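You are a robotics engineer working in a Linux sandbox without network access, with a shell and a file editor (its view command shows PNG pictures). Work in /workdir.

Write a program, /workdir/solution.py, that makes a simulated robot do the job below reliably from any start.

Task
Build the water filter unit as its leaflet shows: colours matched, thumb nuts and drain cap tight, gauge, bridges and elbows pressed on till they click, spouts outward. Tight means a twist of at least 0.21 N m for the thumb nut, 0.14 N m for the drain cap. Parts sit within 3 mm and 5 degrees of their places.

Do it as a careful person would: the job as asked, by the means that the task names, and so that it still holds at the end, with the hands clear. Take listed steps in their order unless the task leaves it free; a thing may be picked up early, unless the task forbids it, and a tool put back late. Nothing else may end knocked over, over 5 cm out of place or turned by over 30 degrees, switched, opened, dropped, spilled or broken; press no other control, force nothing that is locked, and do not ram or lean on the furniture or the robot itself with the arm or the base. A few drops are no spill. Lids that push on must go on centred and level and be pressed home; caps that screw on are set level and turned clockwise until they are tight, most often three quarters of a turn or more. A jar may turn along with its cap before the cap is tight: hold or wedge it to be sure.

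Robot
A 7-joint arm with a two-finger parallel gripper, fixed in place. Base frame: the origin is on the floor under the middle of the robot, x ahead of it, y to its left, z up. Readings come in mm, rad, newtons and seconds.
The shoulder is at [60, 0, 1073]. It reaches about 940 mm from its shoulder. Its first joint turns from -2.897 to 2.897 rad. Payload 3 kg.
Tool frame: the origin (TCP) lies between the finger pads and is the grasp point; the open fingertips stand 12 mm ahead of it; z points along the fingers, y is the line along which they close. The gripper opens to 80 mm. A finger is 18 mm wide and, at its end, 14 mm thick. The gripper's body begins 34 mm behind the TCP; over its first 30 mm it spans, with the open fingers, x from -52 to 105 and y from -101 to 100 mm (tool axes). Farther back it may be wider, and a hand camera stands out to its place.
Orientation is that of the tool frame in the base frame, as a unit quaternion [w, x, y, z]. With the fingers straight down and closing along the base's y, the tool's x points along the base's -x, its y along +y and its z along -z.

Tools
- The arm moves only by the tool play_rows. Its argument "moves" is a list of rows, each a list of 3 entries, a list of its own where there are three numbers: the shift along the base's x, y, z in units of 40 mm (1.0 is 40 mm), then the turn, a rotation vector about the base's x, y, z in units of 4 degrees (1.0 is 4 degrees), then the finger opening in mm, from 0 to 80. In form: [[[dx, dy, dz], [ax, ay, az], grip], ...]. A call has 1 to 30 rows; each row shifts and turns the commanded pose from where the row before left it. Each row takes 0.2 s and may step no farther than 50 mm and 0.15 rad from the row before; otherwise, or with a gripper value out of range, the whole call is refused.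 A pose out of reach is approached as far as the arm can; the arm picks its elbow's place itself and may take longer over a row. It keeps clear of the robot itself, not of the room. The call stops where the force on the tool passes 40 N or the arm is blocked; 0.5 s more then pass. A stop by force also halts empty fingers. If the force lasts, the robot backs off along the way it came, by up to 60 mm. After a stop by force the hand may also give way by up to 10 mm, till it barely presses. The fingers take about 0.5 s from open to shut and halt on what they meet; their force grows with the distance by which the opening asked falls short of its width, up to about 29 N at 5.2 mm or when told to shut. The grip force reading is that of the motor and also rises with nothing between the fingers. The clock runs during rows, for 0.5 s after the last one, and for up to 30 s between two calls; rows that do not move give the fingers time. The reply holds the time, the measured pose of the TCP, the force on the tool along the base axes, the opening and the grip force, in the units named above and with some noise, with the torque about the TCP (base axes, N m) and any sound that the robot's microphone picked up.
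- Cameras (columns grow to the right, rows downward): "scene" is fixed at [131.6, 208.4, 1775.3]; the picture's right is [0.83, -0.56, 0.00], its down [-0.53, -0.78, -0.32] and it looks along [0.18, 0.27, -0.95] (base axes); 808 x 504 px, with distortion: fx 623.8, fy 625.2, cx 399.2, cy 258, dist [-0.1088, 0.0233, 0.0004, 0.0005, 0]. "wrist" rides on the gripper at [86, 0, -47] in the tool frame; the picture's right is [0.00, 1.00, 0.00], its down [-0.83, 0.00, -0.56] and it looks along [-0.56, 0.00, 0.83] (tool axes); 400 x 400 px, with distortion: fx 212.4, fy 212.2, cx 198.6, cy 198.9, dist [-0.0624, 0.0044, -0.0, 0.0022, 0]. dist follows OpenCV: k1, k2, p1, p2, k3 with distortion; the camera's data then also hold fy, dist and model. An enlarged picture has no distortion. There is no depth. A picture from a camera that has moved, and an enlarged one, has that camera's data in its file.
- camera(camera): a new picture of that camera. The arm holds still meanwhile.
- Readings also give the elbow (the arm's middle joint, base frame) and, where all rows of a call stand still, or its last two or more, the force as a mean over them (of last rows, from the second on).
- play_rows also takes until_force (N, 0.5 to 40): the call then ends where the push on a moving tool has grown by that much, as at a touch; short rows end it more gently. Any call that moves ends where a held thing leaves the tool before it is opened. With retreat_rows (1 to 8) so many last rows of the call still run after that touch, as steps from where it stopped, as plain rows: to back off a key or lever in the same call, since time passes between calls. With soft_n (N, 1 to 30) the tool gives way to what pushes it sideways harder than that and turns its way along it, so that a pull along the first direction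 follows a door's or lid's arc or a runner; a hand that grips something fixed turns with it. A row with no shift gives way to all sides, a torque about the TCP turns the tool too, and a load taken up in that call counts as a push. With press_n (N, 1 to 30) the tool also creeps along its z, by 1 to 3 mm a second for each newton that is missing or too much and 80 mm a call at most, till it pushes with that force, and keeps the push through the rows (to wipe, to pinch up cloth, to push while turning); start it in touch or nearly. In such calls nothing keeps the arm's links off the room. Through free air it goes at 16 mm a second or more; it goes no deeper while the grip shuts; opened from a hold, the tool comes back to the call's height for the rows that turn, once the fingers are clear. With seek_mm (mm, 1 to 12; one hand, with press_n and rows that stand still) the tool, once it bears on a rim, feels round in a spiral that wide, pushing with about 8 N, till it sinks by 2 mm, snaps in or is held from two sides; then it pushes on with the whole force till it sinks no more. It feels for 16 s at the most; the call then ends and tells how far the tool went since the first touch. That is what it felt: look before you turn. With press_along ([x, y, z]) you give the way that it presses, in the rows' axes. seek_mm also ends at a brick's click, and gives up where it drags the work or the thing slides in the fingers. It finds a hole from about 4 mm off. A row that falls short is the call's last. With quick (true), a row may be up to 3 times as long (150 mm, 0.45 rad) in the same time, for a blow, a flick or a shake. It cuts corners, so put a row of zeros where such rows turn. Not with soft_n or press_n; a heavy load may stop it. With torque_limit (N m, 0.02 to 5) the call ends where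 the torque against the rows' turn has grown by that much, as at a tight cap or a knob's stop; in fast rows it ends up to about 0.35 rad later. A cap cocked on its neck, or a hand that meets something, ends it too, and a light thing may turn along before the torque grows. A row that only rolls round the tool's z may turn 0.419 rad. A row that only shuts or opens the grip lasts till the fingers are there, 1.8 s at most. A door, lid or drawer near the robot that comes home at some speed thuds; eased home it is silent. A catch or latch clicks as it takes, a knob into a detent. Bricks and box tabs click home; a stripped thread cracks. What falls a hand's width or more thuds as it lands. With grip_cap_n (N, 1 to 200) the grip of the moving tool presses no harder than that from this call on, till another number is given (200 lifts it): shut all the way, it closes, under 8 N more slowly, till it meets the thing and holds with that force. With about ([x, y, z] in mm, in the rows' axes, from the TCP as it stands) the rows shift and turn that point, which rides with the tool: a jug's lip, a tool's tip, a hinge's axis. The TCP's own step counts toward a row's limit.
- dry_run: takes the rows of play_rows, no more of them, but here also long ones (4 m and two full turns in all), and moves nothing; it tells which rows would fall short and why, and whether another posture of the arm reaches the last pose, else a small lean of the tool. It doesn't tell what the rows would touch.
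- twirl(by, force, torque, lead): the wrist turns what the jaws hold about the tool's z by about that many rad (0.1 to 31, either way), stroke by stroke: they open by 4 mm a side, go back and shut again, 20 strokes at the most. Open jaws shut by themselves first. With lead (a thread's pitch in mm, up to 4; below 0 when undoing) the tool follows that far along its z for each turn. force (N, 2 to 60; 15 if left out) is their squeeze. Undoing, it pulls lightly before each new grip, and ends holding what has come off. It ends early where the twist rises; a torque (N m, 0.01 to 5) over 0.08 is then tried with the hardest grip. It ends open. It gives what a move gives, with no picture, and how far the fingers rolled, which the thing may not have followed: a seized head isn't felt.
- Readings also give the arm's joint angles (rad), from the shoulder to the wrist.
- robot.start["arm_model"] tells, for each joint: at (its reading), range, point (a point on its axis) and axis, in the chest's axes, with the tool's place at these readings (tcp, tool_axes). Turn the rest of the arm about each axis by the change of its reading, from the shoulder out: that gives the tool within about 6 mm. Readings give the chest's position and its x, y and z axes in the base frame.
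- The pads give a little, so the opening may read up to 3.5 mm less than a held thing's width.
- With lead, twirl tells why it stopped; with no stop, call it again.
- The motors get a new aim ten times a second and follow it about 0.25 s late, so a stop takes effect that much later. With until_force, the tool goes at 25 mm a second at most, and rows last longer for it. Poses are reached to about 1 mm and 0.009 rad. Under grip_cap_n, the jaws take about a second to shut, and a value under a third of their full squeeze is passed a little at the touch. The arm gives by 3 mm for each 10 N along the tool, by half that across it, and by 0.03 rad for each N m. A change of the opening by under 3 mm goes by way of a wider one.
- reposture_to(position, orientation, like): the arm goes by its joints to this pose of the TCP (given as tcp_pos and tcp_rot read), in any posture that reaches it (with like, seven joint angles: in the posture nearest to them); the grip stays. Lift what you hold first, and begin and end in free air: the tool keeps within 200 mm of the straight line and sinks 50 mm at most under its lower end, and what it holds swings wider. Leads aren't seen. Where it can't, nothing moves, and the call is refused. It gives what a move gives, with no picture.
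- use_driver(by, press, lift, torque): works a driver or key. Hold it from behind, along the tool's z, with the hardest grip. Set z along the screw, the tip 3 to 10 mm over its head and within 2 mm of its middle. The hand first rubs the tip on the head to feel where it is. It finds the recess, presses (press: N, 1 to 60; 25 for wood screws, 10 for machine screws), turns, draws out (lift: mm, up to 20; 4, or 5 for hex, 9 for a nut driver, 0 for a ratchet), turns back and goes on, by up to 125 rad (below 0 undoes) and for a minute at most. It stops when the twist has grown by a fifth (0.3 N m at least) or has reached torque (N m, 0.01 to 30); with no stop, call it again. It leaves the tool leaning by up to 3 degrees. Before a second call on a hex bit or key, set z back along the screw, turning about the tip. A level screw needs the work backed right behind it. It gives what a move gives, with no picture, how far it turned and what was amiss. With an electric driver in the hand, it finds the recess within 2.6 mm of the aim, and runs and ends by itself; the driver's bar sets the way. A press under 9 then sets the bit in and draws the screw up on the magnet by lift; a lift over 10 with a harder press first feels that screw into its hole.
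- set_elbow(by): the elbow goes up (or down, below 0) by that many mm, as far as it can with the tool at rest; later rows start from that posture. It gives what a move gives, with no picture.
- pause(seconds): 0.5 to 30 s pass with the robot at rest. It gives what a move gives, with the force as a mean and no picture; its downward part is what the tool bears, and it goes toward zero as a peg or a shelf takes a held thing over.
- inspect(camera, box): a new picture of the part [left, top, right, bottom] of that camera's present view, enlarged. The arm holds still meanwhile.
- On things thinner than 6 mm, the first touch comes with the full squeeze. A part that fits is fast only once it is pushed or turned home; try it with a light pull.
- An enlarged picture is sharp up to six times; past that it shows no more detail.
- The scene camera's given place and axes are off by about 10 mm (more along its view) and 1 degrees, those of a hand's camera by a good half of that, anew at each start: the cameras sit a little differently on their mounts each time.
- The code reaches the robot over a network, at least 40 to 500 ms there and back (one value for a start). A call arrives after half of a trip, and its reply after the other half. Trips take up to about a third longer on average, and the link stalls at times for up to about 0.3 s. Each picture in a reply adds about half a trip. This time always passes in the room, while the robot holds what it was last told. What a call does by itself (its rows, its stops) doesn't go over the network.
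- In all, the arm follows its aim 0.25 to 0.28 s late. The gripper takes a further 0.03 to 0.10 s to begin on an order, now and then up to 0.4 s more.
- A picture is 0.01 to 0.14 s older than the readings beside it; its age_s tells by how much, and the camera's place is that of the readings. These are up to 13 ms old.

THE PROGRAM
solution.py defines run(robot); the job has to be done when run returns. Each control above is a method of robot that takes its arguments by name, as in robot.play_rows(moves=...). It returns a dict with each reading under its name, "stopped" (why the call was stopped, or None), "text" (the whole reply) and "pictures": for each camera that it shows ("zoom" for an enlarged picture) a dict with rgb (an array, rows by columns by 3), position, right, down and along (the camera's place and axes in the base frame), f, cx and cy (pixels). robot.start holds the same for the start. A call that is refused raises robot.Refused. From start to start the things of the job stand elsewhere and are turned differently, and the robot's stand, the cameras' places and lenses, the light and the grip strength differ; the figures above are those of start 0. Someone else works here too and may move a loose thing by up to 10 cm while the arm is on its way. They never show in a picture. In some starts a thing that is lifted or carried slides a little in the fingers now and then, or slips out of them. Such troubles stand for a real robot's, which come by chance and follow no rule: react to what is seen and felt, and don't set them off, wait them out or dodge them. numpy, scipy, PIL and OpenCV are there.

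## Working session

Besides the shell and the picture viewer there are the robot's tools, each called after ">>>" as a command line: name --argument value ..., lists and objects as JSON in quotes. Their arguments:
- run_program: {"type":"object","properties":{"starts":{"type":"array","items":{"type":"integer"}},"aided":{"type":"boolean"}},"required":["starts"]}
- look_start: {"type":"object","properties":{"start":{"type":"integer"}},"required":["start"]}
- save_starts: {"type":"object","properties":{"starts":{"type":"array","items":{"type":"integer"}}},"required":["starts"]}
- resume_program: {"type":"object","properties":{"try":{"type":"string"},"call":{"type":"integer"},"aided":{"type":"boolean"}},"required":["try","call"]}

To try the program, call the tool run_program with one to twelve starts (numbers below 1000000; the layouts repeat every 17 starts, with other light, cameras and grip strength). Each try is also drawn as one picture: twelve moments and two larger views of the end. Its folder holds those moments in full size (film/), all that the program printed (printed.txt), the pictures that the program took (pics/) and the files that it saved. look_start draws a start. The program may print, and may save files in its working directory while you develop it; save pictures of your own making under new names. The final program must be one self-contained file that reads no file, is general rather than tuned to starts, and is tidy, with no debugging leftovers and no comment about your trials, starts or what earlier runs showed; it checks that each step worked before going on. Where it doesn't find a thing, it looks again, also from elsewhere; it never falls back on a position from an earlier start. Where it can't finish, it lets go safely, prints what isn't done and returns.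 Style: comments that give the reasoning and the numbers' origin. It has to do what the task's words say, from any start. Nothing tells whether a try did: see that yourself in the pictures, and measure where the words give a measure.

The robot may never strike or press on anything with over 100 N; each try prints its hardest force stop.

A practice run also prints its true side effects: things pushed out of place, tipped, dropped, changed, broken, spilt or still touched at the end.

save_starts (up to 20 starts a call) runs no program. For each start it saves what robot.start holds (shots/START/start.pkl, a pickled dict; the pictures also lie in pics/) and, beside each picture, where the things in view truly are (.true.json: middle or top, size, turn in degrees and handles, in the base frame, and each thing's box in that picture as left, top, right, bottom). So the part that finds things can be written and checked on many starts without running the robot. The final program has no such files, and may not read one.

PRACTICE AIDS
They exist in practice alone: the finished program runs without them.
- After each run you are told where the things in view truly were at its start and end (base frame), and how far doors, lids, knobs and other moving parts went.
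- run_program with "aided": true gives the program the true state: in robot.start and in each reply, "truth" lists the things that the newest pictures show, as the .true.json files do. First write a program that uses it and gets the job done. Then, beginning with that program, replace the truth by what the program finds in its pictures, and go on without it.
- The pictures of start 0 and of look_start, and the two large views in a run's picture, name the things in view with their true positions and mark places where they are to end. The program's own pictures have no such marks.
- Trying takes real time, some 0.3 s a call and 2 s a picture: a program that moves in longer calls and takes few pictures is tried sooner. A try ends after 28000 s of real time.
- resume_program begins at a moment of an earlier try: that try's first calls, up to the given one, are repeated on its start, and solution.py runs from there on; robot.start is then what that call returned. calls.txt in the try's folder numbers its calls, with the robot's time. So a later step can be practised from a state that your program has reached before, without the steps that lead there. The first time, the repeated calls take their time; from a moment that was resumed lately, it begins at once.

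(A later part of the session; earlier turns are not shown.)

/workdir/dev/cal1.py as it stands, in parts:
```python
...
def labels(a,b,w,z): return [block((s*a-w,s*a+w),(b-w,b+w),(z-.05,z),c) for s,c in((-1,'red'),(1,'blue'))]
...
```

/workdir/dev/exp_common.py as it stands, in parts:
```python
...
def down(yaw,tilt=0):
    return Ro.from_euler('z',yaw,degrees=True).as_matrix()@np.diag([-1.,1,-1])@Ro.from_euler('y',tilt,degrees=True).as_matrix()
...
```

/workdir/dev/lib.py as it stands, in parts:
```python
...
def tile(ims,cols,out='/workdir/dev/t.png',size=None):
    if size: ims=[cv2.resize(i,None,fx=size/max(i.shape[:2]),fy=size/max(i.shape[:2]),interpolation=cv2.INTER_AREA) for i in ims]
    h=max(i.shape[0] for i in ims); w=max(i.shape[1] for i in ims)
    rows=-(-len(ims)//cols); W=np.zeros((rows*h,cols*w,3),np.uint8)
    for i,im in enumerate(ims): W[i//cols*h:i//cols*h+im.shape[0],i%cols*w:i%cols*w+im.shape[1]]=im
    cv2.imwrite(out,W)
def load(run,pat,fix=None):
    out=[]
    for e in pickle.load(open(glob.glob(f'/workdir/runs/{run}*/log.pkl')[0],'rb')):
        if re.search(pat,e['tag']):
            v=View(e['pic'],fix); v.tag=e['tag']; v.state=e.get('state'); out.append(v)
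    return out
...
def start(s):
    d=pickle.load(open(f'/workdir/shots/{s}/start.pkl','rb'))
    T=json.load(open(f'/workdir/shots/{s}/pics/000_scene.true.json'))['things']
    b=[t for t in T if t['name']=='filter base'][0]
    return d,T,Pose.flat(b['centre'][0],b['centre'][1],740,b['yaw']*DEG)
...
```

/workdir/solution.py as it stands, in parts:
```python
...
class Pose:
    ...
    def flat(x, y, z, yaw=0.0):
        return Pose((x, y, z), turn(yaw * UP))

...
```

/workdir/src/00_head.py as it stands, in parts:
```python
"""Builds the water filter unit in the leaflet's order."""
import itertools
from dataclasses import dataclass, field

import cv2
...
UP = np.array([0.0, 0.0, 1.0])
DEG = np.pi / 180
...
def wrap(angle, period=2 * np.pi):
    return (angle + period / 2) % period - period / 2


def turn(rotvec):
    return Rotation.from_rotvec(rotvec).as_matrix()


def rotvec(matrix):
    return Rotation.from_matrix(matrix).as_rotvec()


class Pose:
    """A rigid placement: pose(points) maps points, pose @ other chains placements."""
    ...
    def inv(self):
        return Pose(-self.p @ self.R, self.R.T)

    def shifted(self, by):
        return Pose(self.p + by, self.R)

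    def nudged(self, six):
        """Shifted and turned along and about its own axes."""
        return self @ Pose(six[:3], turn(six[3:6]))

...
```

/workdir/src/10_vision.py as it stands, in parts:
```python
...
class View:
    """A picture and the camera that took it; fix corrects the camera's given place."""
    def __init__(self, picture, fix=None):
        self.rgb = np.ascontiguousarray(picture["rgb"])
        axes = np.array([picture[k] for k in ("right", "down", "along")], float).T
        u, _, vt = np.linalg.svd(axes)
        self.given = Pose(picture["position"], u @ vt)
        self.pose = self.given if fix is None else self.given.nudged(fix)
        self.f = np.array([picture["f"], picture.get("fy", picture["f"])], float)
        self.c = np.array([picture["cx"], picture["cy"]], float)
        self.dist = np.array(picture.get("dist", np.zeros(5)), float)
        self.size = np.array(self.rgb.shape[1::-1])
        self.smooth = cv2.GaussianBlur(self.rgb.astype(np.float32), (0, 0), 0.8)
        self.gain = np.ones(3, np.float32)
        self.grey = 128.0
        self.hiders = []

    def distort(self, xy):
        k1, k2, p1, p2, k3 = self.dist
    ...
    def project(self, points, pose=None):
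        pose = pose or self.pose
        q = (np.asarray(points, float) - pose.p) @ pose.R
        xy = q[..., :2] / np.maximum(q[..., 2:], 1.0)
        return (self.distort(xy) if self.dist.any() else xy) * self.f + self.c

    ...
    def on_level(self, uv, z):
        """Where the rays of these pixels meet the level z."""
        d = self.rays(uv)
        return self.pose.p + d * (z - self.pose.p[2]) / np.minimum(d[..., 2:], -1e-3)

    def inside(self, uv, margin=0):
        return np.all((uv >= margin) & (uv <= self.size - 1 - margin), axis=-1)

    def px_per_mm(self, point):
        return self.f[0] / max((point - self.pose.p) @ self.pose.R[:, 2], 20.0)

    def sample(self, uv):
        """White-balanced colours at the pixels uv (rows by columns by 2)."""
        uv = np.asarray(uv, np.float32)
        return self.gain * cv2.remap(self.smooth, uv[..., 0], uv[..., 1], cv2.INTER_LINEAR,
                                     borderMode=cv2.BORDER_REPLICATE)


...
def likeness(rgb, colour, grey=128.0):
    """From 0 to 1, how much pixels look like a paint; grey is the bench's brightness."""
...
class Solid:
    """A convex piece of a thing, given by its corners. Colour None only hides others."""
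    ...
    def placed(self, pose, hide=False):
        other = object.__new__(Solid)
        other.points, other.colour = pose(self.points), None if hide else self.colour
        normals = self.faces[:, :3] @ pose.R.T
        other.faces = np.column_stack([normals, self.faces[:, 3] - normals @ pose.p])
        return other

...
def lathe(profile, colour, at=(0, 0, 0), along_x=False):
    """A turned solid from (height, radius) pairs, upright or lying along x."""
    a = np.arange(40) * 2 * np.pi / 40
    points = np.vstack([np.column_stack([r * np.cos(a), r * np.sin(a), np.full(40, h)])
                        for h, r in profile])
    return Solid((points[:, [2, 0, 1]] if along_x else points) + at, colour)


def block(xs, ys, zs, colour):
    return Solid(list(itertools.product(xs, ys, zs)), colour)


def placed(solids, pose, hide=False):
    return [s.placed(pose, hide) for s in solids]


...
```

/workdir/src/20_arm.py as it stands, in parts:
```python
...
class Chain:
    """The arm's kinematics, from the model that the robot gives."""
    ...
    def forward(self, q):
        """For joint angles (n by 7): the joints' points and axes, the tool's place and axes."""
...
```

View /workdir/dev/t.png

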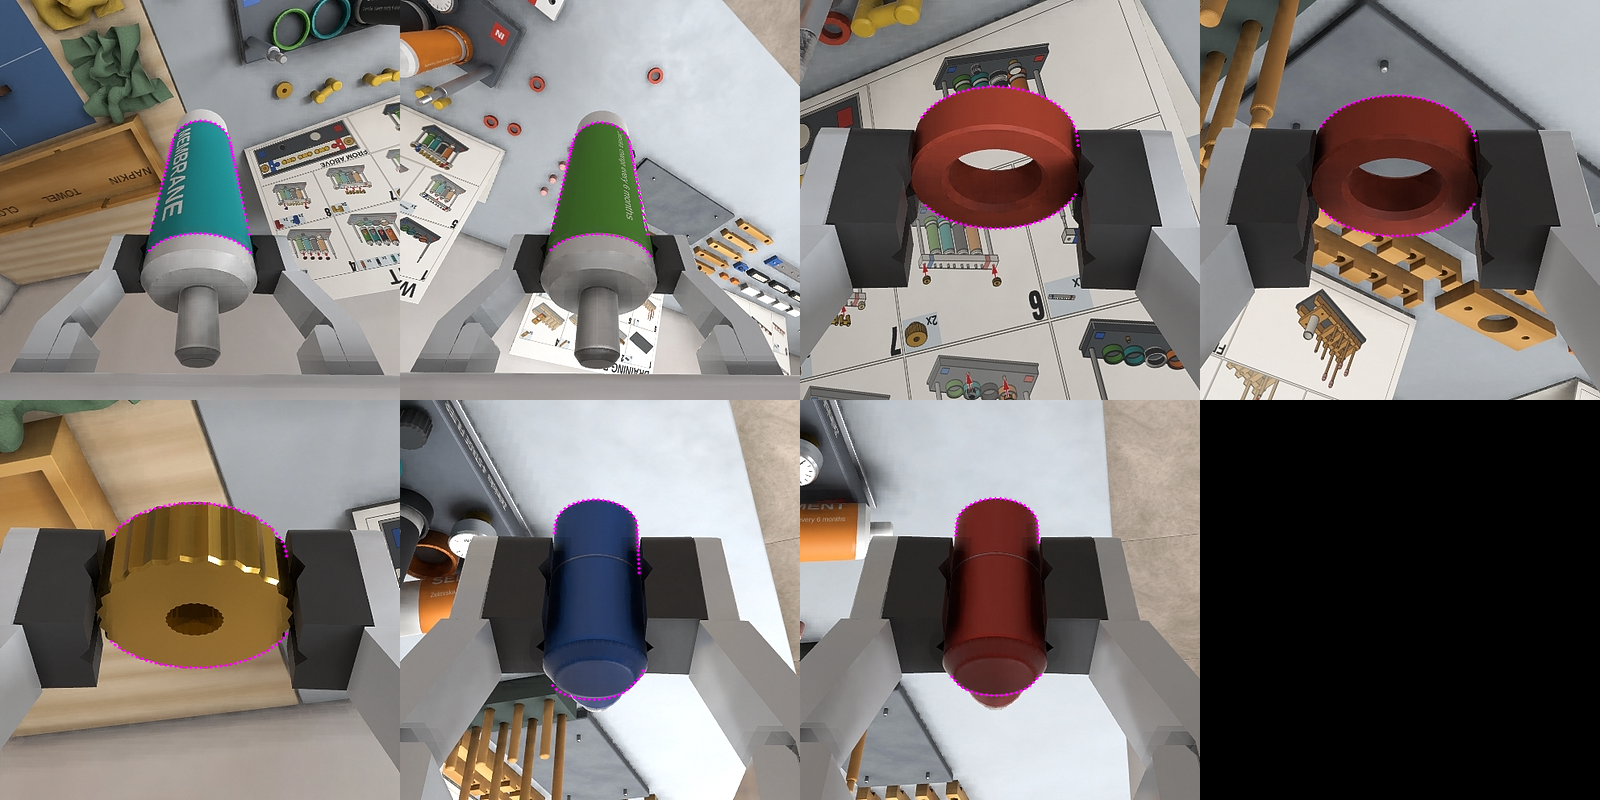

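```bash
cd /workdir && cat > dev/bias.py <<'EOF'
exec(open('/workdir/dev/lib.py').read())
def tp(st):
    w,x,y,z=st['tcp_rot']; return Pose(st['tcp_pos'],Rotation.from_quat([x,y,z,w]).as_matrix())
for s in range(17):
    d,T,B=start(s); v=View(d['pictures']['wrist']); M=tp(d).inv()@v.given
    print(s,M.p,np.degrees(rotvec(M.R)),v.f,v.c,v.size, d['pictures']['scene']['rgb'].shape,d['pictures']['scene']['f'])
vs=load('010','.')+load('011','.')+load('012','.')+load('009','.')
A=np.vstack([np.hstack([tp(v.state).R,np.eye(3)]) for v in vs]); b=np.concatenate([v.given.p-tp(v.state).p for v in vs])
x=np.linalg.lstsq(np.vstack([A,np.eye(6)[3:]*.2]),np.append(b,[0,0,0]),rcond=None)[0]; print(x,(A@x-b).reshape(-1,3).std(0),np.median(abs(A@x-b)))
M0=(tp(vs[0].state).inv()@vs[0].given).R
b=np.concatenate([np.degrees(rotvec(v.given.R@(tp(v.state).R@M0).T)) for v in vs])
x=np.linalg.lstsq(np.vstack([A,np.eye(6)[3:]*.2]),np.append(b,[0,0,0]),rcond=None)[0]; print(x,(A@x-b).reshape(-1,3).std(0))
EOF
python3 dev/bias.py
```

```text
0 [ 85.1  -0.7 -47.2] [-26.82 -26.82  87.09] [212.4 212.2] [198.6 198.9] [400 400] (504, 808, 3) 623.8
1 [ 86.6   -0.11 -47.1 ] [-26.69 -26.91  87.1 ] [212.4 212.2] [198.6 198.9] [400 400] (504, 808, 3) 573.1
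2 [ 84.8   1.2 -47.2] [-26.74 -26.75  86.98] [212.4 212.2] [198.6 198.9] [400 400] (504, 808, 3) 521.6
3 [ 85.4   1.1 -47.3] [-26.85 -26.93  87.02] [212.4 212.2] [198.6 198.9] [400 400] (504, 808, 3) 538.3
4 [ 84.8  -0.6 -47.3] [-26.78 -26.82  87.09] [212.4 212.2] [198.6 198.9] [400 400] (504, 808, 3) 623.8
5 [ 85.1  -0.4 -47.2] [-26.75 -26.78  87.19] [212.4 212.2] [198.6 198.9] [400 400] (504, 808, 3) 550.9
6 [ 86.7   0.3 -47.1] [-26.77 -26.79  87.04] [212.4 212.2] [198.6 198.9] [400 400] (504, 808, 3) 525.8
7 [ 86.6  -1.1 -47.2] [-26.85 -26.84  86.98] [212.4 212.2] [198.6 198.9] [400 400] (504, 808, 3) 504.6
8 [ 86.1   -0.97 -47.  ] [-26.8  -26.83  87.02] [212.4 212.2] [198.6 198.9] [400 400] (504, 808, 3) 623.8
9 [ 86.3   0.8 -47. ] [-26.79 -26.87  87.04] [212.4 212.2] [198.6 198.9] [400 400] (504, 808, 3) 543.9
10 [ 85.2   0.6 -44.8] [-26.84 -26.67  87.09] [212.4 212.2] [198.6 198.9] [400 400] (504, 808, 3) 510.8
11 [ 84.8   0.3 -47.1] [-26.81 -26.75  87.13] [212.4 212.2] [198.6 198.9] [400 400] (504, 808, 3) 464.9
12 [ 84.6  -0.7 -46.9] [-26.81 -26.76  87.17] [212.4 212.2] [198.6 198.9] [400 400] (504, 808, 3) 464.8
13 [ 85.    0.8 -46.8] [-26.74 -26.84  87.1 ] [212.4 212.2] [198.6 198.9] [400 400] (504, 808, 3) 623.8
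14 [ 86.5  -0.6 -47.1] [-26.72 -26.78  87.05] [212.4 212.2] [198.6 198.9] [400 400] (504, 808, 3) 422.1
15 [ 85.1  -0.8 -47.1] [-26.78 -26.77  87.08] [212.4 212.2] [198.6 198.9] [400 400] (504, 808, 3) 535.8
16 [ 86.3  -1.2 -46.9] [-26.85 -26.84  87.01] [212.4 212.2] [198.6 198.9] [400 400] (504, 808, 3) 473.9
[ 85.76  -0.01 -47.47   0.66  -0.62  -0.36] [0.17 0.19 0.18] 0.11668447358113454
[ 0.01 -0.02  0.03  0.01 -0.01  0.07] [0.05 0.05 0.05]
```

```bash
cd /workdir
python3 - <<'EOF'
s=open('/workdir/src/20_arm.py').read()
s=s.rstrip()+'''

    def solve(self, goals, seed=None):
        """Joint angles for each tool pose, and whether it is reached.

        The third joint stays at its seed, which keeps the elbow up, over the arm's plane.
        """
        p, R = np.array([g.p for g in goals]), np.array([g.R for g in goals])
        if seed is None:
            bearing = np.arctan2(*(p - self.shoulder).T[1::-1])
            middle = (self.low[6] + self.high[6]) / 2
            q = np.tile([0, 0.3, 0, 1.9, 0, 0.8, 0], (len(p), 1))
            q[:, 0] = bearing
            q[:, 6] = middle + wrap(bearing - np.arctan2(-R[:, 0, 1], R[:, 1, 1]) - middle)
        else:
            q = np.array(np.broadcast_to(seed, (len(p), 7)), float)
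        # The arm is straight at 0.47 rad of the elbow; the wrist keeps a reserve for drift.
        low, high = self.low + [.1, .1, 0, .45, .1, .1, .2], self.high - [.1, .1, 0, .05, .1, .1, .2]
        for _ in range(40):
            points, axes, tcp, tool = self.forward(q)
            miss = np.hstack([(p - tcp) / 200, rotvec(R @ tool.transpose(0, 2, 1))])
            if np.abs(miss).max() < 1e-3:
                break
            slopes = np.concatenate([np.cross(axes, tcp[:, None] - points) / 200, axes], 2)
            slopes[:, 2] = 0
            normal = slopes.transpose(0, 2, 1) @ slopes + 1e-3 * np.eye(6)
            step = (slopes @ np.linalg.solve(normal, miss[..., None]))[..., 0]
            step *= 0.4 / np.maximum(np.abs(step).max(1, keepdims=True), 0.4)
            q = np.clip(q + step, low, high)
        return q, np.abs(miss).max(1) < 3e-3

    def balls(self, q, opening):
        """Balls (x, y, z, radius) that cover the fingers, the hand and the arm, per posture."""
        points, axes, tcp, R = self.forward(q)
        finger = FINGER_BALLS + [0, opening / 2, 0, 0]
        fingers, hand = (in_frames(b, tcp, R) for b in
                         (np.vstack([finger, finger * [1, -1, 1, 1]]), HAND_BALLS))
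        wrist = np.stack([axes[:, 4], axes[:, 5], np.cross(axes[:, 4], axes[:, 5])], 2)
        return fingers, hand, in_frames(FOREARM_BALLS, points[:, 5], wrist)


def grid(*values):
    return np.array(list(itertools.product(*map(np.atleast_1d, values))), float)


def in_frames(balls, origins, axes):
    centres = balls[:, :3] @ axes.transpose(0, 2, 1) + origins[:, None]
    return np.concatenate([centres, np.broadcast_to(balls[:, 3:], (*centres.shape[:2], 1))], 2)


# The robot's shape: the gripper's given sizes, the rest as the cameras show it.
FINGERTIP = 12.3
FINGER_BALLS = np.vstack([grid([-5.5, 5.5], [3.5, 10.5], [8.3, 1, -6], 4),
                          [(0, 15, -12, 10), (0, 22, -22, 10), (0, 29, -32, 10)]])
HAND_BALLS = np.vstack([
    grid([-21, -7, 7, 21], np.linspace(-92, 92, 15), -44, 10.5),  # the palm
    grid(0, np.linspace(-72, 72, 5), [-68, -98], 32),             # the body
    grid(-41, [-11, 11], [-51, -68, -85], 13),                    # the box at its back
    grid([79, 94], [-10, 10], [-51, -66], 13), [(52, 0, -80, 22)],  # the camera on its stalk
    grid(-48, [-48, 48], -115, 22), grid(0, 0, [-140, -190, -245], 47)])  # the last link
# From the wrist's centre: along the forearm, along the wrist's axis, across both.
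FOREARM_BALLS = np.array([(0, -20, 0, 54), (0, 20, 0, 54), (0, 80, 0, 54), (-50, 80, 0, 52),
                          (-100, 75, 0, 48), (-150, 55, 0, 48), (-200, 20, 0, 58),
                          (-250, 0, 0, 60), (-310, 0, 0, 62), (-384, 0, 0, 65)], float)


def finger_solids(opening):
    """What the gripper hides from its own camera, in the tool's frame."""
    solids = [block((-29, 29), (-102, 102), (-126, -36), None)]
    for side in (-1, 1):
        for half, corners in ((8, [(0, 12.3), (13.5, 12.3), (0, -8.5), (14, -8.5)]),
                              (10, [(7, -5), (15, -1), (20, -37), (38, -37)])):
            solids.append(Solid([(x, side * (opening / 2 + y), z)
                                 for x in (-half, half) for y, z in corners], None))
    return solids


def hand_axes(yaw, lean=0.0):
    """The fingers point down and, with lean, toward yaw; the camera is on the far side of that."""
    return turn(yaw * UP) @ turn([0, -lean, 0]) @ np.diag([-1.0, 1, -1])


# ---------------------------------------------------------------- moving

class Setback(Exception):
    """A try went wrong in a way that a fresh look and another try may mend."""


class Arm:
    """Moves the tool and keeps the newest readings."""

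    def __init__(self, robot):
        self.robot, self.state = robot, robot.start
        self.chain = Chain(robot.start)
        self.grip = float(np.clip(robot.start["width"], 0, 80))
        self.clicks = 0

    @property
    def pose(self):
        w, x, y, z = self.state["tcp_rot"]
        return Pose(self.state["tcp_pos"], Rotation.from_quat([x, y, z, w]).as_matrix())

    @property
    def q(self):
        return np.array(self.state["joint angles"], float)

    @property
    def width(self):
        return self.state["width"]

    def call(self, name, **arguments):
        """Runs a control; tells whether it ran to its end."""
        self.state = getattr(self.robot, name)(**arguments)
        heard = "".join(re.findall(r"heard:.*", self.state["text"]))
        self.clicks += bool(re.search("snap|click", heard))
        return not self.state["stopped"]

    def play(self, steps, **how):
        """Plays (shift, turn) steps as rows, whose units are 40 mm and 4 degrees."""
        rows = [[(np.asarray(shift) / 40).tolist(), (np.asarray(spin) / (4 * DEG)).tolist(),
                 self.grip] for shift, spin in steps]
        return all(self.call("play_rows", moves=rows[i:i + 30], **how)
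                   for i in range(0, len(rows), 30))

    def follow(self, poses, step=40.0, **how):
        """Goes through these poses on straight lines, in rows of at most step mm and 0.14 rad."""
        steps = []
        for a, b in zip([self.pose] + poses, poses):
            shift, spin = b.p - a.p, rotvec(b.R @ a.R.T)
            n = int(max(np.linalg.norm(shift) / step, np.linalg.norm(spin) / 0.14)) + 1
            steps += [(shift / n, spin / n)] * n
        return self.play(steps, **how)

    def rise(self, by, step=30.0, **how):
        return self.follow([self.pose.shifted(by * UP)], step, **how)

    def stand(self, rows, **how):
        return self.play([(np.zeros(3), np.zeros(3))] * rows, **how)

    def fingers(self, opening):
        self.grip = float(np.clip(opening, 0, 80))
        self.stand(1)

    def settle(self, goal, q=None, within=0.45):
        """Rows end up to some mm off; moves by the joints end within half a mm or so."""
        x, y, z, w = Rotation.from_matrix(goal.R).as_quat()
        aim = goal.p.copy()
        for _ in range(5):
            try:
                if not self.call("reposture_to", position=aim.tolist(), orientation=[w, x, y, z],
                                 like=(self.q if q is None else q).tolist()):
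                    return False
            except self.robot.Refused:
                return self.follow([goal], 10)
            miss = self.pose.p - goal.p
            if np.linalg.norm(miss * [1, 1, 0.6]) < within or np.linalg.norm(miss) > 3 + within:
                break
            aim -= 0.4 * miss
        return np.linalg.norm(miss) < 1.5 + within
'''
open('/workdir/src/20_arm.py','w').write(s)
s=open('/workdir/src/00_head.py').read()
s=s.replace("import itertools\n","import itertools\nimport re\n")
open('/workdir/src/00_head.py','w').write(s)
EOF
cat > dev/ik.py <<'EOF'
exec(open('/workdir/dev/lib.py').read())
import time
d,T,B=start(0); C=Chain(d)
for dist in (300,500,700,780,800,830,860,880,890,900):
    G=[Pose((60+dist*.6,dist*.8,755),hand_axes(y*DEG,l*DEG)) for l in (0,10,20,30,40,48) for y in range(0,360,15)]
    t=time.time(); q,ok=C.solve(G); print(dist,ok.reshape(6,-1).sum(1),round(time.time()-t,2), q[ok][-1] if ok.any() else '')
print([b.shape for b in C.balls(q,40)])
EOF
python3 dev/ik.py
```

```text
300 [20 13 13 14 14 14] 0.14 [ 1.1   0.47  0.    2.47 -0.4   1.02 -3.25]
500 [20 19 15 13 14 14] 0.15 [ 1.06  0.82  0.    1.74 -0.38  1.37 -3.42]
700 [20 19 19 14  8  7] 0.14 [ 0.74  1.31  0.    0.82  0.68  1.55 -2.35]
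780 [20 15 13 11 10  6] 0.14 [ 0.76  1.35  0.    0.8   0.92  1.21 -2.03]
800 [ 0 12 12 11 10  5] 0.14 [ 0.8   1.26  0.    0.97  1.06  0.96 -1.97]
830 [0 0 8 8 8 8] 0.14 [ 0.84  1.29  0.    0.95  1.16  0.75 -1.82]
860 [0 0 0 4 6 6] 0.13 [ 0.9   1.38  0.    0.82  1.16  0.53 -1.59]
880 [0 0 0 0 4 4] 0.17 [ 0.94  1.5   0.    0.65  0.98  0.33 -1.21]
890 [0 0 0 0 0 0] 0.42 
900 [0 0 0 0 0 0] 0.37 
[(144, 30, 4), (144, 90, 4), (144, 10, 4)]
```

```bash
cd /workdir && cat > src/30_parts.py <<'EOF'
# ---------------------------------------------------------------- the kit
# Sizes are as measured in close pictures. Each part's origin is the middle of its foot.

@dataclass(eq=False)
class Kind:
    name: str
    solids: list
    paints: tuple      # the colours by which it is found
    width: float       # between the pads
    grip: float        # the TCP's height over its foot
    period: float = 0  # the turn after which it looks the same; 0 for round things
    count: int = 1


def cartridge(colour):
    return Kind(f"{colour} cartridge", [
        lathe([(24.4, 22.2), (120.2, 22.2)], colour), lathe([(0, 22), (24.4, 22)], "plastic"),
        lathe([(120.2, 22), (126, 22), (130, 18)], "plastic"),
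        lathe([(130, 7), (147, 7), (148.7, 5.5)], "plastic")], (colour,), 44, 117)


def pipe_leg(x, colour):
    return lathe([(0, 8.5), (28, 8.5), (30, 6.5)], colour, (x, 0, 0))


def elbow(colour):
    return Kind(f"{colour} elbow", [
        pipe_leg(0, colour), lathe([(0, 6), (17, 6)], colour, (0, 0, 22.5), True),
        lathe([(17, 4), (22.7, 4)], "plastic", (0, 0, 22.5), True)], (colour,), 17, 19, 2 * np.pi)


CAP = Kind("drain cap", [lathe([(0, 13.4), (18, 13.4)], "black")], ("black",), 27, 15.5)
GAUGE = Kind("gauge", [lathe([(28, 16.5), (28.3, 16.5)], "white"), lathe([(14, 19), (28, 19)], "steel"),
                       lathe([(0, 11.5), (14, 11.5)], "stem")], ("white",), 38, 23)
CARTRIDGES = {colour: cartridge(colour) for colour in ("orange", "black", "teal", "green")}
RING = Kind("seal ring", [lathe([(0, 13), (0.5, 13.5), (7.3, 13.5), (7.8, 13)], "red")], ("red",),
            27, 13.6, count=4)
HEAD = Kind("head", [block((-156, 156), (-21, 21), (0, 22), "white")]
            + [block(xs, (-21, 21), (22, 22.3), colour)
               for xs, colour in (((-124, -106), "red"), ((106, 124), "blue"))]
            + [lathe([(22, 4), (33, 4), (34, 3)], "steel", (x, 0, 0))
               for x in (-96, -72, -40, -16, 16, 40, 72, 96)],
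            ("red", "blue", "white"), 42, 16, 2 * np.pi)
NUT = Kind("thumb nut", [lathe([(5.5, 15), (15, 15)], "brass"), lathe([(0, 8), (5.5, 8)], "brass")],
           ("brass",), 30, 15, count=2)
BRIDGE = Kind("bridge", [pipe_leg(-16, "yellow"), pipe_leg(16, "yellow"),
                         lathe([(-16, 7), (16, 7)], "yellow", (0, 0, 22), True)], ("yellow",),
              14, 21, np.pi, 3)
ELBOWS = {colour: elbow(colour) for colour in ("red", "blue")}
KINDS = [HEAD, *CARTRIDGES.values(), GAUGE, CAP, BRIDGE, NUT, RING, *ELBOWS.values()]

# The base's frame: x runs from IN to OUT, z is the height over the bench.
PLATE_TOP, SOCKET_TOP, SHOULDER, SPIGOT_TOP = 26.0, 42.0, 156.0, 174.7
HEAD_SEAT, HEAD_TOP, NIPPLE_TOP, STUD_TOP = 164.6, 186.6, 198.6, 203.0
ROW_Y, SOCKET_XS, POST_XS = 24.0, (-84, -28, 28, 84), (-142, 142)
LABEL_SPOTS = np.array([(-134, -34, 26.4), (134, -34, 26.4)])
LABELS = [block((x - 12, x + 12), (y - 12, y + 12), (z - 0.1, z), colour)
          for (x, y, z), colour in zip(LABEL_SPOTS, ("red", "blue"))]
PLATE = block((-160, 160), (-60, 60), (0, PLATE_TOP), "plate")
FITTINGS = ([lathe([(26, 26.7), (SOCKET_TOP, 26.7)], "socket", (x, ROW_Y, 0)) for x in SOCKET_XS]
            + [lathe(profile, "post", (x, ROW_Y, 0)) for x in POST_XS for profile in
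               ([(26, 7), (HEAD_SEAT, 7)], [(HEAD_SEAT, 4), (STUD_TOP, 4)])])
BASE = Kind("base", [*LABELS, PLATE, *FITTINGS], ("red", "blue"), 120, 0, 2 * np.pi)


@dataclass(eq=False)
class Thing:
    kind: Kind
    pose: Pose

    @property
    def solids(self):
        return placed(self.kind.solids, self.pose)

    @property
    def hiders(self):
        return placed(self.kind.solids, self.pose, hide=True)
EOF
cat > src/40_room.py <<'EOF'
# ---------------------------------------------------------------- room to move
# What stands on the bench is a set of upright columns with rounded boxes for their plan:
# x, y, yaw, half length, half width, rounding, top. Since they are solid from the bench up,
# a hand that is clear at its lowest point was clear all the way down.

NEED = np.array([1.5, 4.0, 10.0])   # least gaps for fingers, hand and arm, given how well each is placed
WANT = np.array([8.0, 20.0, 35.0])  # beyond these, more room counts for nothing


def columns_of(solids):
    rows = []
    for solid in solids:
        plan = solid.points[:, :2].astype(np.float32)
        (x, y), (a, b), angle = cv2.minAreaRect(plan)
        is_round = cv2.contourArea(cv2.convexHull(plan)) < 0.85 * a * b
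        r = min(a, b) / 2 * is_round
        rows.append((x, y, angle * DEG, a / 2 - r, b / 2 - r, r, solid.points[:, 2].max()))
    return np.reshape(rows, (-1, 7))


def gaps(balls, columns, reach=40.0):
    """For each set of balls (sets by balls by 4), the least distance to a column, up to reach."""
    size = balls[..., 3:] + reach
    low, high = (balls[..., :3] - size).min((0, 1)), (balls[..., :3] + size).max((0, 1))
    span = np.hypot(columns[:, 3:4], columns[:, 4:5]) + columns[:, 5:6]
    columns = columns[np.all((columns[:, :2] + span > low[:2]) & (columns[:, :2] - span < high[:2]), 1)
                      & (columns[:, 6] > low[2])]
    x, y, yaw, a, b, r, top = columns.astype(np.float32).T
    least = []
    for one in balls.astype(np.float32):
        dx, dy, dz = one[:, :1] - x, one[:, 1:2] - y, one[:, 2:3] - top
        u = np.abs(dx * np.cos(yaw) + dy * np.sin(yaw)) - a
        v = np.abs(dy * np.cos(yaw) - dx * np.sin(yaw)) - b
        side = np.hypot(np.maximum(u, 0), np.maximum(v, 0)) + np.minimum(np.maximum(u, v), 0) - r
        gap = np.hypot(np.maximum(side, 0), np.maximum(dz, 0)) + np.minimum(np.maximum(side, dz), 0)
        least.append(np.min(gap - one[:, 3:], initial=reach))
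    return np.array(least)


def strain(room):
    """0 where there is all the room wanted, 1 for each gap that is barely enough, inf below."""
    short = np.maximum(WANT - room, 0) / (WANT - NEED)
    return np.where((room < NEED).any(-1), np.inf, np.square(short).sum(-1))
EOF
cat > src/50_sight.py <<'EOF'
# ---------------------------------------------------------------- seeing

class Eyes:
    """Takes pictures and corrects what the robot says of the hand camera's place."""

    def __init__(self, robot, arm):
        self.robot, self.arm = robot, arm
        self.lens = View(robot.start["pictures"]["wrist"])
        self.mount = arm.pose.inv() @ self.lens.given
        self.offset, self.fix = np.zeros(3), np.zeros(6)
        self.gain = np.ones(3, np.float32)

    def develop(self, picture):
        view = View({**picture, "position": picture["position"] - self.offset}, self.fix)
        view.tool = self.arm.pose
        view.hiders = placed(finger_solids(self.arm.width), view.tool, hide=True)
        view.balance(self.gain)
        return view

    def wide(self):
        return self.develop(self.robot.camera(camera="wrist")["pictures"]["wrist"])

    def zoom(self, points, margin):
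        """An enlarged picture of these points and margin mm about them; 68 px is the sharpest."""
        camera = (self.arm.pose @ self.mount).nudged(self.fix)
        points = np.atleast_2d(points)
        uv = self.lens.project(points, camera)
        depth = max(((points - camera.p) @ camera.R[:, 2]).min(), 30)
        size = self.lens.size.min()
        half = np.clip(np.ptp(uv, axis=0).max() / 2 + margin * self.lens.f[0] / depth, 34, size / 2)
        middle = np.clip((uv.min(0) + uv.max(0)) / 2, half, size - half)
        box = [int(a) for a in (*(middle - half), *(middle + half))]
        return self.develop(self.robot.inspect(camera="wrist", box=box)["pictures"]["zoom"])

    def scene(self):
        view = View(self.robot.camera(camera="scene")["pictures"]["scene"])
        view.balance()
        return view

    def pose_for(self, point, axes, distance):
        """The tool's pose with these axes from which the camera looks straight at the point."""
        return Pose(point - axes @ self.mount([0, 0, distance]), axes)
EOF
python3 - <<'EOF'
s=open('/workdir/src/10_vision.py').read()
s=s.replace('''        self.hiders = []

    def distort''','''        self.hiders, self.tool, self.maps = [], None, {}

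    def balance(self, gain=None):
        """Sets the colour balance, if none is given from the pale grey of bench and paper."""
        pixels = self.smooth[::4, ::4].reshape(-1, 3)
        value = pixels.max(1)
        pale = pixels[(np.ptp(pixels, axis=1) < 0.25 * value) & (value > 0.75 * np.median(value))]
        pale = np.median(pale if len(pale) > 50 else pixels, axis=0) + 1
        self.gain = pale.mean() / pale if gain is None else gain
        self.grey, self.maps = pale.mean(), {}

    def paint(self, colour):
        """How much each pixel looks like this paint."""
        if colour not in self.maps:
            self.maps[colour] = likeness(self.smooth * self.gain, colour, self.grey)
        return self.maps[colour]

    def distort''')
open('/workdir/src/10_vision.py','w').write(s)
EOF
cat > dev/fb.py <<'EOF'
exec(open('/workdir/dev/lib.py').read())
def blobs(view,colour,z,least=3):
    n,lab,st,cen=cv2.connectedComponentsWithStats((view.paint(colour)>.5).astype(np.uint8))
    P=view.on_level(cen[1:],z); A=st[1:,4]/np.array([view.px_per_mm(p) for p in P])**2 if n>1 else np.zeros(0)
    k=st[1:,4]>=least
    return P[k],A[k]
for s in range(17):
    d,T,B=start(s); out=[]
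    for cam in ('scene','wrist'):
        v=View(d['pictures'][cam]); v.balance()
        for c,p in zip(('red','blue'),B(LABEL_SPOTS)):
            P,A=blobs(v,c,766); 
            if len(P)==0: out.append('none'); continue
            k=np.argmin(np.linalg.norm(P-p,axis=1)); out.append('%s %4.0f a%4.0f'%(c,np.linalg.norm(P[k]-p),A[k]))
        out.append(str(v.gain)+' %3.0f'%v.grey)
    print(s,*out,sep=' | ')
EOF
python3 dev/fb.py
```

```text
0 | red    9 a 420 | blue   13 a 471 | [0.98 1.   1.02] 118 | red    9 a 294 | blue   16 a 318 | [0.98 1.   1.02] 141
1 | red   16 a 556 | blue   23 a 481 | [0.96 1.   1.04] 130 | red    3 a 430 | blue   90 a 452 | [0.99 1.   1.01] 138
2 | red   11 a 320 | blue   13 a 508 | [0.92 1.   1.09] 150 | red    7 a 501 | blue    4 a 144 | [1.04 0.98 0.99] 126
3 | red   21 a 398 | blue   21 a 550 | [0.96 1.01 1.04] 118 | red  125 a 597 | blue    7 a 559 | [0.93 1.   1.08] 103
4 | red   28 a 189 | blue   28 a 473 | [0.96 1.01 1.03] 134 | red  365 a 416 | blue    7 a 599 | [0.93 1.   1.08] 106
5 | red    7 a 448 | blue   11 a 504 | [1.01 1.01 0.98] 125 | red  206 a  79 | blue  104 a 741 | [0.97 1.   1.03] 110
6 | red   19 a 445 | blue   21 a 252 | [0.96 1.01 1.03] 128 | red    7 a 372 | blue    9 a  91 | [0.95 1.01 1.05] 153
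7 | red   13 a 448 | blue   19 a 202 | [0.98 1.   1.02] 145 | red  344 a 530 | blue    6 a 434 | [0.95 1.01 1.05] 153
8 | red  136 a 592 | blue   21 a 520 | [1. 1. 1.] 112 | red    7 a 486 | blue    8 a 499 | [1.   0.99 1.01] 138
9 | red   12 a 365 | blue   15 a 591 | [0.94 1.   1.07] 113 | red  208 a 429 | blue   20 a 578 | [0.92 1.   1.09] 111
10 | red   24 a 294 | blue   24 a 628 | [0.93 0.99 1.09] 136 | red   15 a 402 | blue    7 a 401 | [0.95 1.01 1.05] 145
11 | red   12 a 457 | blue   16 a 502 | [0.95 1.01 1.04] 142 | red  303 a 198 | blue    8 a 491 | [0.97 1.01 1.02] 121
12 | red    7 a 396 | blue    9 a 588 | [1.   0.99 1.01] 108 | red    3 a 337 | blue  188 a 465 | [1.02 1.   0.98] 111
13 | red  113 a 367 | blue    4 a 484 | [0.97 0.99 1.04] 130 | red    8 a 437 | blue    8 a 148 | [0.99 0.99 1.02] 123
14 | red   18 a 216 | blue   18 a 689 | [0.97 1.02 1.02] 116 | red   86 a  24 | blue    6 a 580 | [0.98 1.02 1.01] 104
15 | red   19 a 331 | blue   15 a 563 | [1.01 1.   0.99] 127 | red    5 a 399 | blue    9 a 162 | [0.96 1.   1.04] 130
16 | red   15 a 442 | blue   20 a 469 | [0.96 1.   1.05] 136 | red  263 a 146 | blue    7 a 505 | [0.9  1.01 1.11] 122
```

```bash
cd /workdir && cat >> src/50_sight.py <<'EOF'

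    def calibrate(self, views, base):
        """Fits the camera's mount and the base's pose to many views of the two labels."""
        # The camera's given place and the TCP's reading differ by a steady mm or so.
        slopes = np.vstack([np.hstack([v.tool.R, np.eye(3)]) for v in views] + [0.1 * np.eye(6)[3:]])
        apart = np.concatenate([v.given.p - v.tool.p for v in views] + [np.zeros(3)])
        self.mount.p, self.offset = np.split(np.linalg.lstsq(slopes, apart, rcond=None)[0], 2)
        seen = []
        for view in views:
            view.given = view.given.shifted(-self.offset)
            for spot, label in zip(LABEL_SPOTS, LABELS):
                places, areas = blobs(view, label.colour, base(spot)[2])
                miss = np.linalg.norm(places - base(spot), axis=1) + 1e3 * (abs(areas - 520) > 200)
                if miss.min(initial=1e3) < 30:
                    seen.append((view, spot, view.project(places[miss.argmin()])))
        if len(seen) < 6:
            raise Setback("the base's labels were seen too seldom")

        def pose_of(x):
            return base.nudged([*x[:3], 0, 0, x[3]])

        def camera_of(view, x):
            return view.given.nudged(x[4:])

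        def misses(x):
            return np.concatenate([x / prior] + [
                (view.project(pose_of(x)(spot), camera_of(view, x)) - uv) / view.px_per_mm(base(spot))
                for view, spot, uv in seen])

        prior = np.array([20, 20, 20, 0.1, 6, 6, 6, 0.012, 0.012, 0.012])
        x = least_squares(misses, np.zeros(10), x_scale=prior, loss="soft_l1").x
        x, share = fit(views, BASE.solids, BASE.paints, pose_of, x, prior, (3, 1.5, 1, 1),
                       camera_of=camera_of)
        if share < 0.5:
            raise Setback("the views of the base's labels disagree")
        self.fix = x[4:]
        return pose_of(x)


def blobs(view, colour, z):
    """The middles and areas of this paint's patches, taken to lie at the level z."""
    _, _, stats, middles = cv2.connectedComponentsWithStats((view.paint(colour) > 0.5).astype(np.uint8))
    keep = stats[1:, cv2.CC_STAT_AREA] >= 4
    places = view.on_level(middles[1:][keep], z)
    scale = np.array([view.px_per_mm(p) for p in places])
    return places, stats[1:, cv2.CC_STAT_AREA][keep] / scale ** 2


def find_base(views, level):
    """A red and a blue label the right way apart on a dark plate; None if there is no such pair."""
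    reds, blues = ([p for view in views for p, area in zip(*blobs(view, label.colour, level + PLATE_TOP))
                    if 120 < area < 900] for label in LABELS)
    plate = grid(np.linspace(-110, 110, 12), [-45, -30, -15, 0], PLATE_TOP)
    best, most = None, 0.45
    for red, blue in itertools.product(reds, blues):
        misfit = abs(np.linalg.norm(blue - red) / np.ptp(LABEL_SPOTS[:, 0]) - 1)
        if misfit > 0.08:
            continue
        pose = Pose.flat(*((red + blue) / 2), np.arctan2(*(blue - red)[1::-1]))
        pose = pose @ Pose(-LABEL_SPOTS.mean(0))
        dark = np.zeros(len(plate), bool)
        for view in views:
            uv = view.project(pose(plate))
            rgb = view.sample(uv[None])[0]
            dark |= view.inside(uv) & (rgb.max(1) < 0.8 * view.grey) & (np.ptp(rgb, axis=1) < 0.3 * rgb.max(1))
        if dark.mean() - 3 * misfit > most:
            best, most = pose, dark.mean() - 3 * misfit
    return best
EOF
cat > src/60_plan.py <<'EOF'
# ---------------------------------------------------------------- planning

class Bench:
    """What is known to stand where."""

    def __init__(self, shoulder):
        # A first guess at the bench's height; the views of the base's labels measure it.
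        self.base = Thing(BASE, Pose((0, 0, 740.0)))
        self.loose, self.seats = [], []
        # Till the bench is surveyed, all of it counts as being as high as a standing leaflet.
        self.furniture = np.array([[0, 0, 0, 2000, 2000, 0, self.level + 270]])
        self.trunk = np.array([[*shoulder[:2], 0, 0, 0, 110, shoulder[2] + 60]])

    @property
    def level(self):
        return self.base.pose.p[2]

    @property
    def unit(self):
        """The base and the parts that have been fitted to it."""
        return [self.base] + [Thing(kind, self.base.pose @ seat) for kind, seat in self.seats]

    def columns(self, without=(), extra=()):
        things = [t for t in self.unit + self.loose + list(extra) if t not in without]
        return np.vstack([self.furniture, self.trunk] + [columns_of(t.solids) for t in things])


class Pilot:
    """Chooses postures and paths that keep the robot clear of what is on the bench."""

    def __init__(self, arm, bench):
        self.arm, self.bench, self.chain = arm, bench, arm.chain

    def bearing(self, point):
        return np.arctan2(*(point - self.chain.shoulder)[1::-1])

    def room(self, q, opening, columns):
        """The gaps of fingers, hand and arm in each posture.

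        What the fingertips stay above, such as the bench or a part's seat, doesn't cramp them.
        """
        fingers, hand, arm = self.chain.balls(q, opening)
        tips = (fingers[..., 2] - fingers[..., 3]).min()
        over = [(b[..., 2] - b[..., 3]).min(1) - self.bench.level for b in (hand, arm)]
        return np.column_stack([gaps(fingers, columns[columns[:, 6] > tips]),
                                np.minimum(gaps(hand, columns), over[0]),
                                np.minimum(gaps(arm, columns), over[1])])

    def rate(self, goals, opening, columns):
        """The posture for each tool pose, and its strain."""
        q, reached = self.chain.solve(goals)
        cost = np.full(len(goals), np.inf)
        if reached.any():
            cost[reached] = strain(self.room(q[reached], opening, columns))
        return q, cost

    def route(self, goal, q, load):
        """The lowest way to the goal: straight up, across by the joints and straight down."""
        start, columns = self.arm.pose, self.bench.columns()
        for height in np.arange(max(start.p[2], goal.p[2]), self.bench.level + 520, 20):
            tops = [Pose((*pose.p[:2], height), pose.R) for pose in (start, goal)]
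            ends, reached = self.chain.solve(tops, [self.arm.q, q])
            if not reached[1]:
                continue
            rows = int(max(np.abs(ends[1] - ends[0]) / [.05, .07, .1, .07, .1, .1, .12])) + 1
            path = np.linspace(*ends, 3 * rows + 1)
            *_, tcp, R = self.chain.forward(path)
            room = np.min([gaps(balls, columns) for balls in self.chain.balls(path, self.arm.grip)
                           + (() if load is None else (in_frames(load, tcp, R),))])
            if room > 18:
                return tops[0], [Pose(*p) for p in zip(tcp[3:-1:3], R[3:-1:3])] + tops[1:], ends[1]
        raise Setback("no clear way there")

    def travel(self, goal, q, load=None):
        """Goes to the goal in the posture q; load holds balls for a thing in the hand."""
        top, across, posture = self.route(goal, q, load)
        if not (self.arm.follow([top] + across) and self.arm.settle(across[-1], posture, within=4)
                and (across[-1].p[2] < goal.p[2] + 1 or self.arm.follow([goal]))):
            raise Setback("stopped on the way")

    def visit(self, goals):
        """Goes to the first of these poses that has room; False if none has."""
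        q, cost = self.rate(goals, self.arm.grip, self.bench.columns())
        for i in np.flatnonzero(cost < 0.5)[:1]:
            self.travel(goals[i], q[i])
            return True
        return False
EOF
cat > src/70_job.py <<'EOF'
# ---------------------------------------------------------------- getting to know the bench

class Scout:
    """Finds the base, the parts and whatever else is in the way."""

    def __init__(self, eyes, pilot):
        self.eyes, self.pilot, self.arm, self.bench = eyes, pilot, pilot.arm, pilot.bench

    def look_down_on(self, point, height, yaws=(0,), leans=(-15, -25, -5, 5)):
        """Brings the camera to that height over the bench, looking at the point."""
        goals = []
        for yaw, lean in itertools.product(yaws, leans):
            axes = hand_axes(self.pilot.bearing(point) + yaw * DEG, lean * DEG)
            sink = -(axes @ self.eyes.mount.R)[2, 2]
            goals.append(self.eyes.pose_for(point, axes, (self.bench.level + height - point[2]) / sink))
        return self.pilot.visit(goals)

    def locate_base(self):
        """The scene camera shows roughly where the base is, unless the arm is in its way."""
        views = [View(picture) for picture in self.eyes.robot.start["pictures"].values()]
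        for view in views:
            view.balance()
        self.arm.fingers(80)
        self.arm.rise(max(self.bench.level + 350 - self.arm.pose.p[2], 0))
        ahead = self.pilot.bearing(self.arm.pose.p)
        for swing in (0, -60, 60, -100, 100):
            if swing:
                yaw = ahead + swing * DEG
                spot = Pose.flat(*self.pilot.chain.shoulder[:2], self.bench.level + 400, yaw)([380, 0, 0])
                self.pilot.visit([Pose(spot, hand_axes(yaw))])
                views = [self.eyes.scene(), self.eyes.wide()]
            pose = find_base(views, self.bench.level)
            if pose and self.look_down_on(pose.p, 420):
                view = self.eyes.wide()
                view.balance()
                self.eyes.gain = view.gain
                pose = find_base([view], self.bench.level)
                if pose:
                    self.bench.base.pose = pose
                    return
        raise Setback("the base was not found")

    def calibrate(self):
        """Views from all round, and steep and slanted ones, part the camera's errors from the base's."""
        base, views = self.bench.base.pose, []
        for yaws, leans, height in (((0,), (-32, -25), 360), ((-75, -60), (-10, -20, -30), 370),
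                                    ((0,), (8, 0), 360), ((60,), (-25, -15), 470),
                                    ((100, 80), (-5, -15, -25), 370), ((175, 160), (-30, -20, -40), 360)):
            if self.look_down_on(base(LABEL_SPOTS.mean(0)), height, yaws, leans):
                views += [self.eyes.zoom(base(spot), 45) for spot in LABEL_SPOTS]
        self.bench.base.pose = self.eyes.calibrate(views, base)

    def survey(self):
        groups = []
        for aim in ((-290, 130), (-300, -80), (0, -100), (0, 150), (230, 150), (230, -80)):
            if self.look_down_on(self.bench.base.pose([*aim, 0]), 440, leans=(-22, -15, -5, 5)):
                first, group = self.arm.pose, [self.eyes.wide()]
                for side in (-1, 1):
                    shift = first.R @ [50, side * 35, 0] * [1, 1, 0]
                    self.arm.settle(first.shifted(shift), within=4)
                    group.append(self.eyes.wide())
                groups.append(group)
        return groups


def run(robot):
    arm = Arm(robot)
    scout = Scout(Eyes(robot, arm), Pilot(arm, Bench(arm.chain.shoulder)))
    scout.locate_base()
    print(scout.bench.base.pose.p, scout.bench.base.pose.yaw / DEG)
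    scout.calibrate()
    print(scout.bench.base.pose.p, scout.bench.base.pose.yaw / DEG, scout.eyes.fix, scout.eyes.offset, scout.eyes.mount.p)
    groups = scout.survey()
    import pickle
    pickle.dump(dict(groups=groups, base=scout.bench.base.pose, fix=scout.eyes.fix) and None, open('x.pkl', 'wb'))
    DEV['survey'] = dict(base=(scout.bench.base.pose.p, scout.bench.base.pose.R), fix=scout.eyes.fix, offset=scout.eyes.offset, gain=scout.eyes.gain, n=len(groups))
EOF
cat > dev/wrap.py <<'EOF'


# ======== development wrapper (never part of the final file)
import pickle as _pickle, traceback as _tb, time as _time, sys as _sys
np.set_printoptions(precision=2, suppress=True, linewidth=170)
DEV = {'calls': []}
class _Spy:
    def __init__(s, robot):
        s._r = robot; s.start = robot.start; s.Refused = robot.Refused
        s._log('start', {}, robot.start)
    def _log(s, name, kw, r):
        r = dict(r)
        if r.get('pictures'):
            r['pictures'] = {k: {**p, 'rgb': cv2.imencode('.png', np.ascontiguousarray(p['rgb']))[1]} for k, p in r['pictures'].items()}
        f = _sys._getframe(2); where = []
        while f and len(where) < 7:
            where.append(f.f_code.co_name); f = f.f_back
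        DEV['calls'].append((name, kw, r, where))
    def __getattr__(s, name):
        def f(**kw):
            try: r = getattr(s._r, name)(**kw)
            except s.Refused as e:
                print('   REFUSED', name, str(e)[:200]); DEV['calls'].append((name, kw, {'refused': str(e)}, [])); raise
            s._log(name, kw, r)
            t = r['text']
            notes = [l for l in t.split('\n') if re.search('heard|leant|as far as|blocked|left the|slid', l) and 'as far along' not in l]
            if r.get('stopped') and not re.search('as much as was asked|amount asked', r['stopped']): notes.append(r['stopped'])
            if notes: print('   [%d %s]' % (len(DEV['calls']) - 1, name), *[n[:130] for n in notes])
            return r
        return f
_run = run
def run(robot):
    t0 = _time.process_time()
    try: _run(_Spy(robot))
    except Exception: print(_tb.format_exc()[-1500:])
    finally:
        _pickle.dump(DEV, open('log.pkl', 'wb')); print('cpu %.0f s, calls %d, pictures %d' % (_time.process_time() - t0, len(DEV['calls']), sum(bool(c[2].get('pictures')) for c in DEV['calls'])))
EOF
sed -i '/import pickle$/d;/x.pkl/d' src/70_job.py
cat > dev/build.sh <<'EOF'
#!/bin/bash
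# build.sh [dev files...]: concatenates src/*.py (and the given dev files) into solution.py
cd /workdir; python3 - "$@" <<'PY'
import glob,sys
open('solution.py','w').write('\n\n\n'.join(open(f).read().strip('\n') for f in sorted(glob.glob('src/*.py'))+sys.argv[1:])+'\n')
PY
python3 -m py_compile solution.py && wc -l solution.py
EOF
chmod +x dev/build.sh; dev/build.sh dev/wrap.py
```

```text
952 solution.py
```

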